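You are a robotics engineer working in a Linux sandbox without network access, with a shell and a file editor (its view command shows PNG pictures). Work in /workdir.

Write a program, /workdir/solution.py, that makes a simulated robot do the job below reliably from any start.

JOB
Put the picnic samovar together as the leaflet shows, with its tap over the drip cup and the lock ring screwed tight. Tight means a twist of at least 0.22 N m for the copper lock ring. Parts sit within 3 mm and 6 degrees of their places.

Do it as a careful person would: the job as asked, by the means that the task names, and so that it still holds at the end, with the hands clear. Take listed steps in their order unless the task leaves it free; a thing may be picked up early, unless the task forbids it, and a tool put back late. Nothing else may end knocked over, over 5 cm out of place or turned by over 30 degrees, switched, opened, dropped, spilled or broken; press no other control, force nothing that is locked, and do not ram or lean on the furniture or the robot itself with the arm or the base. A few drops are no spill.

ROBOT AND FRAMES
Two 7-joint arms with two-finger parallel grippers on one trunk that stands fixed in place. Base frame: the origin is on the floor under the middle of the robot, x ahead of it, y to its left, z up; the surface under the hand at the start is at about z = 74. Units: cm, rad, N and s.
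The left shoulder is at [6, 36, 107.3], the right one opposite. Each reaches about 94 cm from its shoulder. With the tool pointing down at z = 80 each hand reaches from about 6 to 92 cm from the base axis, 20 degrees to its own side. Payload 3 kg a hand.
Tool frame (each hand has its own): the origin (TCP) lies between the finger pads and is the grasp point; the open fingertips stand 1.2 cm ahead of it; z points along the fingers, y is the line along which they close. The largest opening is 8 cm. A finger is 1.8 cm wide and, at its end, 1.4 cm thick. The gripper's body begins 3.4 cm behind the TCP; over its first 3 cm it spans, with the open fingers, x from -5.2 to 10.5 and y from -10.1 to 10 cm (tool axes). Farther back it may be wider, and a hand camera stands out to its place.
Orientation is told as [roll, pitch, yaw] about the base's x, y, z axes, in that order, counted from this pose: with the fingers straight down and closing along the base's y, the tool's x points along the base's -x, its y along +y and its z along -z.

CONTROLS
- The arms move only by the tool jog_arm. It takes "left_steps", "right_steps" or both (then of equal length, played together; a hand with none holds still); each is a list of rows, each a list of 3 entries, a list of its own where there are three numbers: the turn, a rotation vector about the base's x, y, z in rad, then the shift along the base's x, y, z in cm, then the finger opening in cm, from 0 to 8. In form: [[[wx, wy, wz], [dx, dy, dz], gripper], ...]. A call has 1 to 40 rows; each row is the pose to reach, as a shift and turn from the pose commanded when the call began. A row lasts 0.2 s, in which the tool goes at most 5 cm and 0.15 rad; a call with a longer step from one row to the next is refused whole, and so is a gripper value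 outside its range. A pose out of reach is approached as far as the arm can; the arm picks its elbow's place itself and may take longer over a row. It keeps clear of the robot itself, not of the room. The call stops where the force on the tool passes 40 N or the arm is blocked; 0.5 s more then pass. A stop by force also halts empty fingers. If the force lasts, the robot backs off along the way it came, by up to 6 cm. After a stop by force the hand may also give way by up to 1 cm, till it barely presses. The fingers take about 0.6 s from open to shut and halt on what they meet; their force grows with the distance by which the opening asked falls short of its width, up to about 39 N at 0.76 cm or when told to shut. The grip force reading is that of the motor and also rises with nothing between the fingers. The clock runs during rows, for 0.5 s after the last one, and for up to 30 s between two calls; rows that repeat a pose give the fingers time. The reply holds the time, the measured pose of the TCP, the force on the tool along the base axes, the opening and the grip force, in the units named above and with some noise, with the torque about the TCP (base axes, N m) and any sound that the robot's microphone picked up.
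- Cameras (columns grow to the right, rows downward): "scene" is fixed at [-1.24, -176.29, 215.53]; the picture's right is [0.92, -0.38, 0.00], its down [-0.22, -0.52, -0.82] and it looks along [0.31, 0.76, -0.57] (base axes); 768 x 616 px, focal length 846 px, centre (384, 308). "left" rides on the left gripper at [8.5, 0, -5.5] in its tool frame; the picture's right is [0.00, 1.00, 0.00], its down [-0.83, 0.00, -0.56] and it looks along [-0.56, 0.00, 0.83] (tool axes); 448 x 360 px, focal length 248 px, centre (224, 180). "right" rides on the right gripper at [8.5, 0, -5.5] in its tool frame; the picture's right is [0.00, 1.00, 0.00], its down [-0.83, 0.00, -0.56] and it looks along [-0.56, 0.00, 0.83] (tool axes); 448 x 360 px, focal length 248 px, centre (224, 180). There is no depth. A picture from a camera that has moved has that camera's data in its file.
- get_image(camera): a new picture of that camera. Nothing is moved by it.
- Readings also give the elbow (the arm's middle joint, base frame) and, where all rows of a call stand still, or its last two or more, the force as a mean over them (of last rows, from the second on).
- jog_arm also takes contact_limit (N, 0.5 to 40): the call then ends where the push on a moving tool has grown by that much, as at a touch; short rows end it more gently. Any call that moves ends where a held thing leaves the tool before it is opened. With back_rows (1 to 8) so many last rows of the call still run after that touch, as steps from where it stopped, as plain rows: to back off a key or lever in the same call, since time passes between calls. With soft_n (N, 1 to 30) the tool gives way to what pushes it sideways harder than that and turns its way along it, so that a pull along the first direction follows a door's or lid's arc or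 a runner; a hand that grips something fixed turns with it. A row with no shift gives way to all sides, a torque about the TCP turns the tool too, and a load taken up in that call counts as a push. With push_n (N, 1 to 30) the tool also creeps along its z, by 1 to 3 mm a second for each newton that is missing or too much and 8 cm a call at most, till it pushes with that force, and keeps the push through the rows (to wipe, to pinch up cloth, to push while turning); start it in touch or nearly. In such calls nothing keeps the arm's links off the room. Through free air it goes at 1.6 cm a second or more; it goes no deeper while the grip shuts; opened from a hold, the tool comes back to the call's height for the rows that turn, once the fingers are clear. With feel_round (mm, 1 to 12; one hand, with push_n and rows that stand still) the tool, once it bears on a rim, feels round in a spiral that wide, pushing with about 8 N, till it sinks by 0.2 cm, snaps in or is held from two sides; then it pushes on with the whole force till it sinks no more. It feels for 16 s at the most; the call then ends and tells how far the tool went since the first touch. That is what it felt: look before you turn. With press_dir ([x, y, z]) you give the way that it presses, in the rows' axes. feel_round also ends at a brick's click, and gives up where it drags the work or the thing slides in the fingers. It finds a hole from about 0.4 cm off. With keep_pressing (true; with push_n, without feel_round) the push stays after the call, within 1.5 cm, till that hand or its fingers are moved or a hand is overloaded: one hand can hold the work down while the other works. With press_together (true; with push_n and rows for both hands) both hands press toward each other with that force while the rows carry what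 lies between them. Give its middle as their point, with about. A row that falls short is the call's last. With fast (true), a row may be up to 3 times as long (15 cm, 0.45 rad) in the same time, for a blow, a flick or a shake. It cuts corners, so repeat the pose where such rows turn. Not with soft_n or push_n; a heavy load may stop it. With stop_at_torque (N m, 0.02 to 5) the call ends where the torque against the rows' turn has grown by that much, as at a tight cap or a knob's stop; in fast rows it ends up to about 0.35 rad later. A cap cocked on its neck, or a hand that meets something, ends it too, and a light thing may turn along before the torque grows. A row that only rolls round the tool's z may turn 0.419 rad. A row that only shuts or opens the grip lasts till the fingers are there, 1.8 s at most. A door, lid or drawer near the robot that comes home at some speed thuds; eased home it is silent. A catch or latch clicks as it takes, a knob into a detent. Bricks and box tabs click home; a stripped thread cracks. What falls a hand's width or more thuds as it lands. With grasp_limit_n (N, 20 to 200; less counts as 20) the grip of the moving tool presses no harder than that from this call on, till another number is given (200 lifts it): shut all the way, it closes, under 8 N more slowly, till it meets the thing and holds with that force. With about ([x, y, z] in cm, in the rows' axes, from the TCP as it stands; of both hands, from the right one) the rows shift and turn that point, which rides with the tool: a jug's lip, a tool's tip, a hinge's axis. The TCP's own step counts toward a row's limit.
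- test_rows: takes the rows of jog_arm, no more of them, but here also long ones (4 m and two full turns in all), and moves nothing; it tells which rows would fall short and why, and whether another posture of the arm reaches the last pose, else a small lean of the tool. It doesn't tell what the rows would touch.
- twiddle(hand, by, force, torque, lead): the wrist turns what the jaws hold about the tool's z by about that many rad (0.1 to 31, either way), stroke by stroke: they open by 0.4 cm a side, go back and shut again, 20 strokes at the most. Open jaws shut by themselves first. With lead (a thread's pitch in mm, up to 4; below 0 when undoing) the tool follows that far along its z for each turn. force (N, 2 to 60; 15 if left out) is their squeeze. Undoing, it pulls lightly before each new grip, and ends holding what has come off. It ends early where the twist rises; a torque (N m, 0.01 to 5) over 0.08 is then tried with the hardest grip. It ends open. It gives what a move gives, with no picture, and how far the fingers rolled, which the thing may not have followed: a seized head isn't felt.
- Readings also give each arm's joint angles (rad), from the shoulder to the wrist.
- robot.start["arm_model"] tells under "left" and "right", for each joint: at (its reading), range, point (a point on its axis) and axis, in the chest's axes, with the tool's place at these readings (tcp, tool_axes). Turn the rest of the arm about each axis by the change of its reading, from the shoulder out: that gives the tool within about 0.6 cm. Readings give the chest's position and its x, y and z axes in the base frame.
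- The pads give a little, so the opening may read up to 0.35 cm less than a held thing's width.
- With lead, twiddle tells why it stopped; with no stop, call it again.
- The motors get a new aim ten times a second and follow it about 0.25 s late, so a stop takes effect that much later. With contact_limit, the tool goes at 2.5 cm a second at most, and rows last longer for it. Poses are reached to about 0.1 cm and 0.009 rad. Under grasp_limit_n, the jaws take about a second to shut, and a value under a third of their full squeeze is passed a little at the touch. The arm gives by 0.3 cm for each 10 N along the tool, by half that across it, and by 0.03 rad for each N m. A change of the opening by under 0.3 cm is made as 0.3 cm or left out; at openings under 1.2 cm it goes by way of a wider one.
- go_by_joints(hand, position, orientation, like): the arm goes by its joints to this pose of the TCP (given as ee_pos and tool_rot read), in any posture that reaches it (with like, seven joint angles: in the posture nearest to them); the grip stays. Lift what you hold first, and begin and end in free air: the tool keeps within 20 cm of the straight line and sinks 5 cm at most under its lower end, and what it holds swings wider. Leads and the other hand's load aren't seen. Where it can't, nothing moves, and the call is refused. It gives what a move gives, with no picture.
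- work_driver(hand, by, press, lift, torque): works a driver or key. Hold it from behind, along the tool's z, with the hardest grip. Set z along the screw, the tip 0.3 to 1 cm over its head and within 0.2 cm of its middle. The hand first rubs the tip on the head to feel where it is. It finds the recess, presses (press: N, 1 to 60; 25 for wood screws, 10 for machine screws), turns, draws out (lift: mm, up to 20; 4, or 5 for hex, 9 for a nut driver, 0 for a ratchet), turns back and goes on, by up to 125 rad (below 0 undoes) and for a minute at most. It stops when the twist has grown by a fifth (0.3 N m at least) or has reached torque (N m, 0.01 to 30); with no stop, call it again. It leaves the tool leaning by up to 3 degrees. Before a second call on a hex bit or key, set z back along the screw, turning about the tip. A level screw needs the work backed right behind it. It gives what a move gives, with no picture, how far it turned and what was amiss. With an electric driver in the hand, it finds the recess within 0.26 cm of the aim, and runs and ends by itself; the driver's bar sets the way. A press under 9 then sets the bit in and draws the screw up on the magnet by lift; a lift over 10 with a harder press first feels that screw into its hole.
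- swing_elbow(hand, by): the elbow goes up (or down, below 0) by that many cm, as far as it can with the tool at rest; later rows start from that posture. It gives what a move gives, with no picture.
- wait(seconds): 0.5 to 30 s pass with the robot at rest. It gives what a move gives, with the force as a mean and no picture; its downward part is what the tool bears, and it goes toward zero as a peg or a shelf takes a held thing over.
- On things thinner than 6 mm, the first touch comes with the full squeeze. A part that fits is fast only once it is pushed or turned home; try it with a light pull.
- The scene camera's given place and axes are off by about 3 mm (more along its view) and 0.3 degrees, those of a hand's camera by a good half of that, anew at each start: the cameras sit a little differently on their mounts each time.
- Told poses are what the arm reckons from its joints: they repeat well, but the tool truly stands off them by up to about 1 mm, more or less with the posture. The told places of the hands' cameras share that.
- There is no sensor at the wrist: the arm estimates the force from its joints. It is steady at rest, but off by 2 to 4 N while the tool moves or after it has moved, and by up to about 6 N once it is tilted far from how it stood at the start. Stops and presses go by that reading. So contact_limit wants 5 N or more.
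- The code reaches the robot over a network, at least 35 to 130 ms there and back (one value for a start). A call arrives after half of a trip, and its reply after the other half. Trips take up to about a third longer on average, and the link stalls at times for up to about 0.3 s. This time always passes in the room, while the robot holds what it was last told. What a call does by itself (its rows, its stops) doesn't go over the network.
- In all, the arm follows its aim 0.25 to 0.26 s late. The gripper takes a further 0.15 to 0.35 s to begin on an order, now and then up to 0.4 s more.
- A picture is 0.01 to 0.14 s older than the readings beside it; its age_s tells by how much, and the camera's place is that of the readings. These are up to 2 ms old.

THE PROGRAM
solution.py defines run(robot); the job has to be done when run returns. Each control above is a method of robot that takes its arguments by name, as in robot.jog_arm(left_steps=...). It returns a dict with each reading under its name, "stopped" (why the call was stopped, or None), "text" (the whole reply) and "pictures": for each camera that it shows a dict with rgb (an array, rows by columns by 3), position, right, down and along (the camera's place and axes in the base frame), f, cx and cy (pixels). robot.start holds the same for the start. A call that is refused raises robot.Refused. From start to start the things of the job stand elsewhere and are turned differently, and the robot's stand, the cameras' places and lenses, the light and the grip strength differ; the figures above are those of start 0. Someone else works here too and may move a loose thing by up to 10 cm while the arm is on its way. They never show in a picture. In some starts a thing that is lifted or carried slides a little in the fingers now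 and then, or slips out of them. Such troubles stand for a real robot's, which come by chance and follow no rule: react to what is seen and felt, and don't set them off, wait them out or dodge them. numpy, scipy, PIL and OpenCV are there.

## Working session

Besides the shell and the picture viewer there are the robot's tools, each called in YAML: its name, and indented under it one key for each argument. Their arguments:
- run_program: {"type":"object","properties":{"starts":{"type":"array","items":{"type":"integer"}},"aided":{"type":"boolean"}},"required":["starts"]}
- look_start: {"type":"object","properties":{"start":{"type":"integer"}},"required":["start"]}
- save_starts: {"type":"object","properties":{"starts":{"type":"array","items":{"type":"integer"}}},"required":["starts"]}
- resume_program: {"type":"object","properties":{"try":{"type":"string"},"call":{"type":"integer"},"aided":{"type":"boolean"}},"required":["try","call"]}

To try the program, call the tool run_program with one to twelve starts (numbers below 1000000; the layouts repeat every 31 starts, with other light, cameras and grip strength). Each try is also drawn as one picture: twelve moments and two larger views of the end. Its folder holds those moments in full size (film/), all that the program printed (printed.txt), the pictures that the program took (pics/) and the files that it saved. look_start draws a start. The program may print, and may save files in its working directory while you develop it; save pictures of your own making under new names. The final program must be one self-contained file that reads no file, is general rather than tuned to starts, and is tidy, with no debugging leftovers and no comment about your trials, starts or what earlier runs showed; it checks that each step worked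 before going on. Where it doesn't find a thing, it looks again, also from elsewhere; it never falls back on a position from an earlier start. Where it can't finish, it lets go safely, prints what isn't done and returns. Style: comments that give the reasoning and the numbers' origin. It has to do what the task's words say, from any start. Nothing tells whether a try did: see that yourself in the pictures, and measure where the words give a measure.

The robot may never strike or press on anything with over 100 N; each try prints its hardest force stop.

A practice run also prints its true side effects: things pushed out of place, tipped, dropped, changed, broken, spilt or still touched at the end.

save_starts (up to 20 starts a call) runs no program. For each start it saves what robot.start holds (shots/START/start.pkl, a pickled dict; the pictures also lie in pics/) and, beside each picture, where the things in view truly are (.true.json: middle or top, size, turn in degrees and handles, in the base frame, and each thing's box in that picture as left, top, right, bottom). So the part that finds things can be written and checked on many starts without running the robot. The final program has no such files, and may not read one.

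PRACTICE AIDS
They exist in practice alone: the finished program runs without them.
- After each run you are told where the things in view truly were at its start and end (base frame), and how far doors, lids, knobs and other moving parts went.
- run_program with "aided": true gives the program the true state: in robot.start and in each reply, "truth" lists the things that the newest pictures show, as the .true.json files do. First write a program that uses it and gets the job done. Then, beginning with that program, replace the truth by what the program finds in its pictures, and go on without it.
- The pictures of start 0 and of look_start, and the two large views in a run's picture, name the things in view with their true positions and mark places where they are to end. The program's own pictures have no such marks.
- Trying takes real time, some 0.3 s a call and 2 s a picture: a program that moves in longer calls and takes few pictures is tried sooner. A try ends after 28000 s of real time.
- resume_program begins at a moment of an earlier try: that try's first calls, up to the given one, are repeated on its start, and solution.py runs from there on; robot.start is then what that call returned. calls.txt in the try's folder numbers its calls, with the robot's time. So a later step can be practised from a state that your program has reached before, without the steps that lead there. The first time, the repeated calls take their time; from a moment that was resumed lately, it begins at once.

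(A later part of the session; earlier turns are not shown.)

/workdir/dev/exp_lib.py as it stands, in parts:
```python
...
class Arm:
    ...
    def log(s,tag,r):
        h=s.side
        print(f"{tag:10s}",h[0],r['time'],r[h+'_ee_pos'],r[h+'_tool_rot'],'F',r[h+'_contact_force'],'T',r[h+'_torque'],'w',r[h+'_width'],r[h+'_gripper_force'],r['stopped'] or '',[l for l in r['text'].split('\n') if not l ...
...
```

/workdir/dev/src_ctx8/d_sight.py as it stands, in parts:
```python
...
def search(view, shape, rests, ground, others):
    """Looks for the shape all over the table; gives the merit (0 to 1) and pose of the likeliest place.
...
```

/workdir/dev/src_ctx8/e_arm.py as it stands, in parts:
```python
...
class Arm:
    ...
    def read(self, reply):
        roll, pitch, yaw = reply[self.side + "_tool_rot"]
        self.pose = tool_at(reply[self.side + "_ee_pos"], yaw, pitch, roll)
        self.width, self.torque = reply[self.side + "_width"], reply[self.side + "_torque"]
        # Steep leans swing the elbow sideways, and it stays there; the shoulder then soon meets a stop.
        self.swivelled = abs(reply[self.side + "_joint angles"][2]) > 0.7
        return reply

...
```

resume_program:
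  try: "028_start15"
  call: 365
  aided: true

```text
start 15: the program ran to its end; ended at 858 s after 89 calls; force stops 0; side effects: picnic samovar tank is still touched; picture: runs/029_start15/film.png
truly, at the start (base frame, cm): samovar foot middle [78.7, -11.0, 77.0], turned -75.0 degrees; ash drawer middle [68.8, -33.3, 75.6], turned -93.0 degrees; samovar tank middle [82.2, 25.1, 82.5], turned -87.0 degrees; iron grate middle [78.9, 12.4, 76.0], turned -87.0 degrees; samovar ring lid middle [86.8, -44.6, 75.9], turned -93.0 degrees; tap key middle [69.9, 11.8, 77.2], turned -87.0 degrees; brass drip cup middle [69.0, 18.8, 75.9], turned -87.0 degrees; samovar crown middle [76.7, -46.2, 76.1], turned -93.0 degrees; blue china cover middle [68.2, -45.3, 76.1], turned -93.0 degrees; blue china pot middle [81.8, -32.2, 77.5], turned -93.0 degrees; copper lock ring middle [68.2, 27.2, 75.2], turned -87.0 degrees; samovar tank tray middle [79.4, 20.9, 74.9], turned -87.0 degrees; china teapot tray middle [78.6, -38.3, 74.7], turned -93.0 degrees
truly, at the end (base frame, cm): samovar foot middle [70.8, -4.0, 77.0], turned -89.0 degrees; ash drawer middle [75.0, -6.0, 75.4], turned -89.0 degrees; samovar tank middle [72.1, -3.7, 87.1], turned -91.0 degrees; iron grate middle [75.1, -3.8, 80.0], turned -130.0 degrees; samovar ring lid middle [75.0, -3.8, 91.2], turned -58.0 degrees; tap key middle [66.5, -3.5, 84.4], turned -91.0 degrees; brass drip cup middle [64.2, -4.2, 75.7], turned -85.0 degrees; samovar crown middle [76.7, -46.3, 76.1], turned -93.0 degrees; blue china cover middle [68.2, -45.3, 76.1], turned -93.0 degrees; blue china pot middle [81.9, -32.2, 77.5], turned -93.0 degrees; copper lock ring middle [74.9, -3.7, 93.1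], turned -114.0 degrees; samovar tank tray middle [79.4, 20.9, 74.9], turned -87.0 degrees; china teapot tray middle [78.6, -38.3, 74.7], turned -93.0 degrees; samovar leaflet middle [113.7, -10.0, 87.3], turned -87.0 degrees
93.81 Tz 0.35 T [-0.06, -0.09] F [-1.2, -2.7, 0.0] g 25.5 Lf [-0.2, 1.2, 0.6] 
wind     yaw 2.587 z 93.81 Tz 0.24 T [-0.16, -0.31] F [-2.7, -2.3, 0.4] g 25.6 Lf [-0.2, 1.3, 0.8] 
wait     yaw 2.587 z 93.81 Tz 0.28 T [-0.08, -0.35] F [-2.6, -2.2, 0.3] g 24.9 Lf [-0.3, 1.7, 0.7] 
wait     yaw 2.587 z 93.81 Tz 0.24 T [-0.07, -0.34] F [-2.6, -2.2, 0.2] g 25.4 Lf [-0.4, 1.6, 0.7] 
grip     yaw 2.577 z 93.81 Tz 0.08 T [-0.11, -0.29] F [-1.8, 1.1, -1.2] g 0.1 Lf [-1.4, -0.9, 3.2] 
wait     yaw 2.577 z 93.81 Tz 0.08 T [-0.1, -0.29] F [-1.7, 1.1, -1.2] g 0.0 Lf [-1.5, -1.3, 3.7] 
wait     yaw 2.577 z 93.81 Tz 0.08 T [-0.11, -0.29] F [-1.7, 1.2, -1.2] g 0.2 Lf [-1.6, -1.2, 3.4] 
back     yaw 2.705 z 93.83 Tz 0.00 T [0.17, -0.31] F [-2.3, -1.1, 1.6] g 0.1 Lf [-1.6, -1.3, 3.4] 
wait     yaw 2.705 z 93.83 Tz 0.00 T [0.17, -0.31] F [-2.2, -1.1, 1.6] g 0.1 Lf [-1.7, -1.4, 3.4] 
grip     yaw 2.705 z 93.82 Tz 0.00 T [0.14, -0.33] F [-2.2, -0.9, 1.4] g 26.4 Lf [-1.7, -1.2, 3.2] 
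wait     yaw 2.705 z 93.82 Tz 0.00 T [0.13, -0.3] F [-2.4, -0.9, 1.5] g 26.1 Lf [-1.4, -1.1, 3.3] 
slow     yaw 2.691 z 93.82 Tz -0.32 T [0.16, -0.34] F [-0.2, -1.5, -1.1] g 26.1 Lf [-3.9, 0.2, 2.3] stopped in row 2 (
wind     yaw 2.683 z 93.83 Tz 0.34 T [-0.07, -0.12] F [-0.3, 0.1, -2.1] g 26.1 Lf [-1.3, -0.9, 2.0] 
wind     yaw 2.660 z 93.84 Tz 0.41 T [0.03, -0.23] F [-2.3, -3.0, 0.2] g 25.5 Lf [-1.1, 0.6, 1.3] 
wind     yaw 2.637 z 93.83 Tz 0.41 T [0.04, -0.17] F [-1.3, -1.1, 0.7] g 25.9 Lf [-0.9, 0.2, 1.2] 
wind     yaw 2.609 z 93.84 Tz 0.29 T [0.46, -0.08] F [0.6, -3.5, 0.2] g 25.1 Lf [-1.2, 0.4, 1.6] 
wind     yaw 2.585 z 93.83 Tz 0.33 T [0.28, -0.1] F [-0.8, -3.0, 0.0] g 25.6 Lf [-0.8, 0.8, 1.6] 
wait     yaw 2.585 z 93.83 Tz 0.32 T [0.29, -0.1] F [-0.8, -2.8, 0.1] g 25.2 Lf [-0.6, 0.7, 1.7] 
wait     yaw 2.583 z 93.83 Tz 0.29 T [0.29, -0.09] F [-0.7, -2.9, 0.0] g 25.3 Lf [-0.8, 0.7, 1.5] 
grip     yaw 2.575 z 93.83 Tz -0.03 T [0.35, -0.13] F [-0.3, -2.2, 0.3] g 0.0 Lf [-1.3, -0.5, 3.3] 
wait     yaw 2.575 z 93.83 Tz -0.03 T [0.35, -0.12] F [-0.2, -2.2, 0.3] g 0.0 Lf [-1.4, -0.4, 3.4] 
wait     yaw 2.575 z 93.83 Tz -0.04 T [0.35, -0.12] F [-0.3, -2.2, 0.3] g 0.1 Lf [-1.6, -0.5, 3.4] 
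   TRUE samovar tank [72.1, -3.7, 87.1] -91.0 0 [79.1, 95.1]
   TRUE samovar ring lid [75.0, -3.8, 91.2] -58.0 0 [89.9, 92.5]
   TRUE tap key [66.5, -3.5, 84.4] -91.0 0 [81.8, 87.0]
   TRUE copper lock ring [74.9, -3.7, 93.1] -114.0 0 [92.5, 93.7]
   TRUE samovar tank tray [79.4, 20.9, 74.9] -87.0 0 [74.0, 75.8]
```

```bash
cd /workdir && cut -c1-125 runs/029_start15/printed.txt | head -80
```

```text
down     yaw -3.074 z 94.43 Tz 0.27 T [0.15, 0.01] F [1.1, -1.8, 1.7] g 0.1 Lf [-2.8, 2.5, 2.6] 
grip     yaw -3.075 z 94.41 Tz 0.16 T [0.13, 0.05] F [-0.3, -4.0, 2.1] g 18.3 Lf [-2.6, 2.5, 2.7] 
stroke   yaw -0.897 z 94.34 Tz 0.14 T [-0.13, -0.33] F [0.0, -2.1, -1.6] g 16.0 Lf [-3.4, 2.0, 2.0] 
grip     yaw -0.888 z 94.39 Tz 0.06 T [-0.04, -0.05] F [-0.5, 1.0, -0.4] g 0.0 Lf [-2.9, 0.8, 1.7] 
back     yaw -3.082 z 94.34 Tz 0.10 T [0.18, -0.36] F [-1.3, -1.2, -1.5] g 0.0 Lf [-2.7, 0.9, 1.7] 
grip     yaw -3.084 z 94.33 Tz 0.07 T [0.23, -0.27] F [-0.6, -1.9, -0.8] g 18.4 Lf [-2.5, 0.8, 1.8] 
stroke   yaw -0.886 z 94.21 Tz 0.24 T [0.4, 0.09] F [0.8, -2.5, -0.1] g 18.7 Lf [-2.1, 1.1, 1.5] 
grip     yaw -0.886 z 94.21 Tz 0.27 T [0.4, 0.09] F [0.7, -2.3, 0.0] g 0.0 Lf [-2.2, 1.1, 1.6] 
back     yaw -3.077 z 94.26 Tz -0.04 T [0.32, -0.2] F [-1.9, -2.1, 0.9] g 0.0 Lf [-2.1, 1.1, 1.5] 
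grip     yaw -3.077 z 94.26 Tz -0.04 T [0.35, -0.19] F [-2.0, -2.4, 1.0] g 18.3 Lf [-2.2, 1.0, 1.4] 
stroke   yaw -0.897 z 94.14 Tz -0.03 T [0.07, -0.06] F [-0.3, -1.8, 4.5] g 18.2 Lf [-1.4, 0.7, 0.9] 
grip     yaw -0.897 z 94.13 Tz -0.03 T [0.12, -0.15] F [-0.1, -1.3, 1.3] g 0.1 Lf [-2.3, 0.7, 1.0] 
back     yaw -3.072 z 94.01 Tz 0.08 T [0.12, -0.03] F [0.1, -0.4, 0.2] g 0.0 Lf [-2.5, 0.8, 1.1] 
grip     yaw -3.072 z 94.02 Tz 0.03 T [0.15, -0.1] F [-0.4, -0.7, 0.2] g 18.9 Lf [-2.5, 0.6, 1.1] 
stroke   yaw -0.888 z 93.89 Tz 0.09 T [0.05, 0.08] F [-1.5, -1.2, 1.6] g 19.0 Lf [-2.1, 0.2, -0.2] 
grip     yaw -0.888 z 93.88 Tz 0.14 T [0.07, -0.08] F [-0.4, -0.9, 0.9] g 0.0 Lf [-2.1, 0.6, -0.1] 
back     yaw -3.077 z 94.0 Tz 0.03 T [0.3, -0.19] F [-1.2, -2.8, -1.4] g 0.1 Lf [-2.6, 0.7, -0.1] 
total 16.400741228718342
grip     yaw -3.077 z 94.0 Tz 0.04 T [0.34, -0.23] F [-0.8, -2.2, -1.9] g 18.9 Lf [-2.7, 0.6, 0.2] 
slow     yaw 1.700 z 93.96 Tz 0.07 T [0.16, -0.24] F [-1.2, -1.0, 3.1] g 18.2 Lf [-2.9, 0.8, 0.5] 
total 17.906926535897927
wait     yaw 1.702 z 93.96 Tz 0.01 T [0.2, -0.27] F [-0.1, -0.6, 2.3] g 18.0 Lf [-2.8, 0.1, 0.5] 
grip     yaw 1.702 z 93.81 Tz 0.10 T [0.13, -0.21] F [-0.6, 0.1, 1.0] g 0.1 Lf [-2.7, 0.1, 0.5] 
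wait     yaw 1.702 z 93.82 Tz 0.10 T [0.13, -0.2] F [-0.6, 0.1, 1.0] g 0.0 Lf [-2.7, 0.2, 0.5] 
grip     yaw 1.702 z 93.82 Tz 0.12 T [0.05, -0.11] F [-1.3, -0.4, 1.9] g 17.8 Lf [-2.9, 0.1, 0.6] 
slow     yaw 0.434 z 93.86 Tz 0.03 T [0.24, -0.22] F [-0.1, -1.7, 0.9] g 20.4 Lf [-2.3, -0.2, 0.7] stopped in row 36 
total 19.174926535897928
wait     yaw 0.434 z 93.86 Tz -0.02 T [0.35, -0.2] F [-0.3, -1.7, 0.8] g 20.6 Lf [-3.0, -0.3, 0.7] 
wind     yaw 0.430 z 93.86 Tz 0.40 T [0.26, -0.13] F [-0.3, -1.6, 0.8] g 20.3 Lf [-0.4, -0.4, 0.8] 
wind     yaw 0.412 z 93.86 Tz 0.64 T [0.1, -0.06] F [-1.2, -1.4, -0.2] g 20.4 Lf [1.5, -1.1, 0.8] 
wind     yaw 0.396 z 93.86 Tz 0.66 T [0.15, -0.16] F [-1.8, -1.1, -0.8] g 20.4 Lf [2.3, -1.3, 0.9] 
wind     yaw 0.382 z 93.86 Tz 0.72 T [-0.05, -0.32] F [-6.4, -1.2, -1.0] g 20.5 Lf [4.1, -1.9, 0.9] 
wait     yaw 0.381 z 93.86 Tz 0.71 T [0.07, -0.27] F [-6.2, -1.0, -1.0] g 20.5 Lf [3.8, -1.7, 0.8] 
grip     yaw 0.389 z 93.85 Tz 0.07 T [0.02, -0.24] F [-2.1, -1.3, -2.1] g 0.1 Lf [0.1, -0.6, 1.0] 
wait     yaw 0.389 z 93.85 Tz 0.07 T [0.03, -0.25] F [-2.2, -1.3, -2.1] g 0.1 Lf [0.0, -0.4, 1.1] 
grip     yaw 0.389 z 93.85 Tz 0.01 T [0.02, -0.27] F [-2.6, -1.3, -2.0] g 18.0 Lf [0.0, -0.5, 1.1] 
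slow     yaw 0.391 z 93.85 Tz 0.23 T [0.14, -0.24] F [-1.1, 0.4, -1.2] g 18.4 Lf [0.1, -1.0, 0.4] stopped in row 2 (
total 19.17292653589793
wait     yaw 0.389 z 93.85 Tz 0.23 T [0.19, -0.22] F [-1.1, 0.2, -1.2] g 18.5 Lf [-0.3, -1.5, 0.3] 
wind     yaw 0.380 z 93.85 Tz 0.64 T [0.12, -0.27] F [-2.8, -0.4, -0.3] g 18.6 Lf [2.3, -2.4, 0.5] 
wind     yaw 0.365 z 93.86 Tz 0.71 T [0.15, -0.23] F [-1.6, 0.4, -0.1] g 19.3 Lf [2.9, -2.7, 0.5] 
wind     yaw 0.346 z 93.86 Tz 0.78 T [0.28, -0.28] F [-1.9, 0.0, -0.5] g 19.4 Lf [2.7, -2.8, 0.4] 
wind     yaw 0.321 z 93.86 Tz 0.77 T [0.09, -0.11] F [-1.0, -0.4, -0.2] g 20.1 Lf [2.9, -3.0, 0.4] 
wait     yaw 0.321 z 93.86 Tz 0.75 T [0.09, -0.08] F [-1.2, -0.4, -0.1] g 19.6 Lf [2.8, -3.0, 0.4] 
grip     yaw 0.304 z 93.86 Tz 0.16 T [0.01, -0.28] F [-0.6, 0.1, -0.1] g 0.0 Lf [1.8, -2.6, -0.1] 
wait     yaw 0.304 z 93.86 Tz 0.16 T [0.02, -0.28] F [-0.6, 0.0, 0.0] g 0.0 Lf [1.8, -2.7, 0.0] 
back     yaw 2.709 z 93.84 Tz 0.08 T [0.02, -0.14] F [-0.7, 0.7, -0.3] g 0.0 Lf [1.4, -2.5, 0.0] 
wait     yaw 2.707 z 93.84 Tz 0.08 T [0.03, -0.14] F [-0.7, 0.7, -0.3] g 0.1 Lf [1.5, -2.4, 0.0] 
grip     yaw 2.707 z 93.83 Tz 0.10 T [0.02, -0.19] F [-1.3, 0.1, 0.4] g 17.8 Lf [1.3, -2.1, -0.1] 
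wait     yaw 2.705 z 93.83 Tz 0.11 T [0.02, -0.18] F [-1.3, 0.1, 0.5] g 18.0 Lf [1.4, -2.1, 0.0] 
slow     yaw 2.466 z 93.82 Tz -0.05 T [0.09, -0.33] F [-2.2, -2.2, -0.1] g 20.0 Lf [0.0, -0.6, 0.0] stopped in row 8 (
wind     yaw 2.458 z 93.83 Tz 0.44 T [0.1, -0.29] F [-2.6, -0.9, -0.3] g 20.2 Lf [1.5, -1.5, 1.2] 
wind     yaw 2.442 z 93.84 Tz 0.68 T [0.14, -0.29] F [-3.1, -1.1, 0.3] g 20.0 Lf [2.4, -1.8, 0.8] 
wind     yaw 2.419 z 93.85 Tz 0.56 T [0.14, -0.21] F [-2.0, -1.7, 0.7] g 21.3 Lf [2.5, -1.5, 0.5] 
wind     yaw 2.386 z 93.86 Tz 0.74 T [0.1, -0.09] F [-1.4, -0.8, 1.1] g 21.3 Lf [2.5, -1.3, 0.2] 
wind     yaw 2.367 z 93.85 Tz 0.79 T [-0.2, -0.31] F [-2.6, 0.2, 1.1] g 21.6 Lf [3.3, -1.3, -0.4] 
wait     yaw 2.365 z 93.85 Tz 0.74 T [-0.21, -0.3] F [-2.7, 0.2, 1.2] g 21.7 Lf [3.4, -1.3, -0.4] 
wait     yaw 2.365 z 93.85 Tz 0.72 T [-0.21, -0.24] F [-2.7, 0.2, 1.3] g 21.9 Lf [3.3, -1.4, -0.3] 
grip     yaw 2.348 z 93.87 Tz 0.10 T [-0.06, -0.14] F [-1.3, 0.9, 0.5] g 0.0 Lf [0.6, -1.7, 1.9] 
wait     yaw 2.348 z 93.87 Tz 0.09 T [-0.06, -0.15] F [-1.4, 0.9, 0.4] g 0.1 Lf [0.6, -1.8, 2.1] 
wait     yaw 2.348 z 93.87 Tz 0.10 T [-0.06, -0.15] F [-1.3, 0.9, 0.5] g 0.1 Lf [0.5, -1.9, 2.0] 
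back     yaw 2.707 z 93.78 Tz 0.04 T [0.07, -0.2] F [-0.5, 0.0, 0.3] g 0.0 Lf [0.7, -0.9, 2.0] 
wait     yaw 2.707 z 93.79 Tz 0.04 T [0.07, -0.19] F [-0.4, 0.0, 0.3] g 0.0 Lf [0.6, -1.1, 1.9] 
grip     yaw 2.707 z 93.8 Tz 0.07 T [-0.07, -0.21] F [-1.3, -2.1, 0.3] g 25.8 Lf [0.7, 0.1, 1.0] 
wait     yaw 2.707 z 93.79 Tz 0.07 T [-0.04, -0.22] F [-1.0, -1.2, 0.0] g 25.9 Lf [0.8, -0.2, 1.0] 
slow     yaw 2.691 z 93.79 Tz -0.14 T [0.23, -0.12] F [0.8, -1.1, 0.0] g 25.7 Lf [-2.4, 0.8, 2.0] stopped in row 2 (
wind     yaw 2.685 z 93.79 Tz 0.20 T [0.27, -0.02] F [-0.3, -1.5, 0.8] g 26.3 Lf [-0.6, -0.9, 1.7] 
wind     yaw 2.660 z 93.8 Tz 0.48 T [0.13, -0.15] F [-0.4, -0.9, 0.6] g 25.7 Lf [0.2, 0.1, 1.4] 
wind     yaw 2.635 z 93.81 Tz 0.36 T [0.04, -0.25] F [-1.0, -2.1, 0.5] g 25.7 Lf [0.2, 0.8, 0.8] 
wind     yaw 2.615 z 93.81 Tz 0.35 T [-0.06, -0.09] F [-1.2, -2.7, 0.0] g 25.5 Lf [-0.2, 1.2, 0.6] 
wind     yaw 2.587 z 93.81 Tz 0.24 T [-0.16, -0.31] F [-2.7, -2.3, 0.4] g 25.6 Lf [-0.2, 1.3, 0.8] 
wait     yaw 2.587 z 93.81 Tz 0.28 T [-0.08, -0.35] F [-2.6, -2.2, 0.3] g 24.9 Lf [-0.3, 1.7, 0.7] 
wait     yaw 2.587 z 93.81 Tz 0.24 T [-0.07, -0.34] F [-2.6, -2.2, 0.2] g 25.4 Lf [-0.4, 1.6, 0.7] 
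grip     yaw 2.577 z 93.81 Tz 0.08 T [-0.11, -0.29] F [-1.8, 1.1, -1.2] g 0.1 Lf [-1.4, -0.9, 3.2] 
wait     yaw 2.577 z 93.81 Tz 0.08 T [-0.1, -0.29] F [-1.7, 1.1, -1.2] g 0.0 Lf [-1.5, -1.3, 3.7] 
wait     yaw 2.577 z 93.81 Tz 0.08 T [-0.11, -0.29] F [-1.7, 1.2, -1.2] g 0.2 Lf [-1.6, -1.2, 3.4] 
back     yaw 2.705 z 93.83 Tz 0.00 T [0.17, -0.31] F [-2.3, -1.1, 1.6] g 0.1 Lf [-1.6, -1.3, 3.4] 
wait     yaw 2.705 z 93.83 Tz 0.00 T [0.17, -0.31] F [-2.2, -1.1, 1.6] g 0.1 Lf [-1.7, -1.4, 3.4] 
grip     yaw 2.705 z 93.82 Tz 0.00 T [0.14, -0.33] F [-2.2, -0.9, 1.4] g 26.4 Lf [-1.7, -1.2, 3.2] 
wait     yaw 2.705 z 93.82 Tz 0.00 T [0.13, -0.3] F [-2.4, -0.9, 1.5] g 26.1 Lf [-1.4, -1.1, 3.3] 
```

```bash
cd /workdir && cat > dev/t.py <<'E'
import glob,re
for d in sorted(glob.glob('runs/024_*')+glob.glob('runs/028_*')):
    try: L=open(d+'/log.txt').read().split('\n')
    except: continue
    out=[];lim=None;y0=None
    for l in L:
        m=re.search(r"\{'(grasp_limit_n|stop_at_torque)': ([\d.]+)\} \[.*?\] \[.*?, .*?, (.*?)\] F .*? w ([\d.]+) ([\d.]+)",l)
        if 'FREE_TANK' in l: out.append('|')
        if not m: continue
        if m[1][0]=='g': lim=m[2]; y0=float(m[3])
        else:
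            t=(y0-float(m[3])+0.3)%6.283-0.3
            out.append(f"{'H' if lim=='200' else 'l'}{t:.2f}{'*(%s,%s)'%(m[4],m[5]) if 'stopped' in l else ''}")
    if out: print(d[5:],' '.join(out))
E
python dev/t.py
```

```text
024_start0 l4.11 l4.11 l0.81*(5.57,19.5) H3.16*(5.49,39.0) H4.11 H1.55 H2.61*(5.46,38.2) H0.08*(5.38,35.8) |
024_start11 l0.50*(5.59,17.4) H1.09*(5.57,29.0) H4.09 H4.10 H0.13*(5.54,29.1) H4.10 H1.55 H2.95*(5.57,28.8) H1.55 H1.95*(5.38,25.4) |
024_start3 l0.94*(5.4,17.3) H0.42*(5.44,28.4) H4.11 H4.11 H4.10 H0.21*(5.58,29.7) H1.55 H3.09 H4.10 H0.58*(5.4,27.5) |
024_start4 l4.10 l4.10 l4.10 l4.10 l1.54 l2.47*(5.55,19.0) H0.06*(5.38,39.3) |
024_start6 l4.10 l4.11 l4.10 l4.10 l1.55 l2.53*(5.55,22.1) |
024_start7 l4.11 l4.11 l4.10 l4.10 l1.54 l2.60*(5.55,17.7) H0.05*(5.48,37.1) H0.02*(5.51,36.6) H0.02*(5.51,36.4) |
024_start9 l4.11 l4.10 l4.11 l4.10 l0.99*(5.57,20.5) H1.53*(5.52,33.4) H0.13*(5.38,30.9) |
028_start1 l4.10 l4.10 l0.49*(5.4,16.6) H2.64*(5.4,45.1) H4.10 H0.32*(5.43,44.3) H1.55 H3.09 H3.21*(5.55,45.0) |
028_start13 l4.10 l4.11*(5.39,17.8) H4.10 H1.34*(5.49,20.5) H4.10 H1.47*(5.39,18.2) |
028_start15 l4.10 l0.30*(5.48,18.1) H4.10 H4.10 H4.10 H1.55 H1.77*(5.48,25.4) H1.03*(5.55,25.9) H0.03*(5.51,24.9) | l0.15*(5.4,15.7) H0.02*(5.51,26.0) H0.06*(5.48,24.6) H0.02*(5.51,26.0) H0.24*(5.48,25.6) |
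028_start17 | l4.10 l4.10 l0.60*(5.54,19.8) H3.24*(5.39,29.8) H4.10 H0.56*(5.39,30.2) H1.55 H2.13*(5.39,28.6) H0.06*(5.39,28.8) |
028_start19 l0.27*(5.56,18.7) H4.10 H1.09*(5.45,24.0) H4.11 H0.83*(5.47,23.6) H4.10 H1.55 H3.09 H3.29*(5.54,24.2) H0.99*(5.53,23.9) |
028_start2 l4.10 l4.10 l4.11 l4.10 l1.55 l2.55*(5.46,20.3) |
028_start5 l4.11 l4.10 l4.10 l4.11 l1.55 l2.65*(5.4,17.1) |
```

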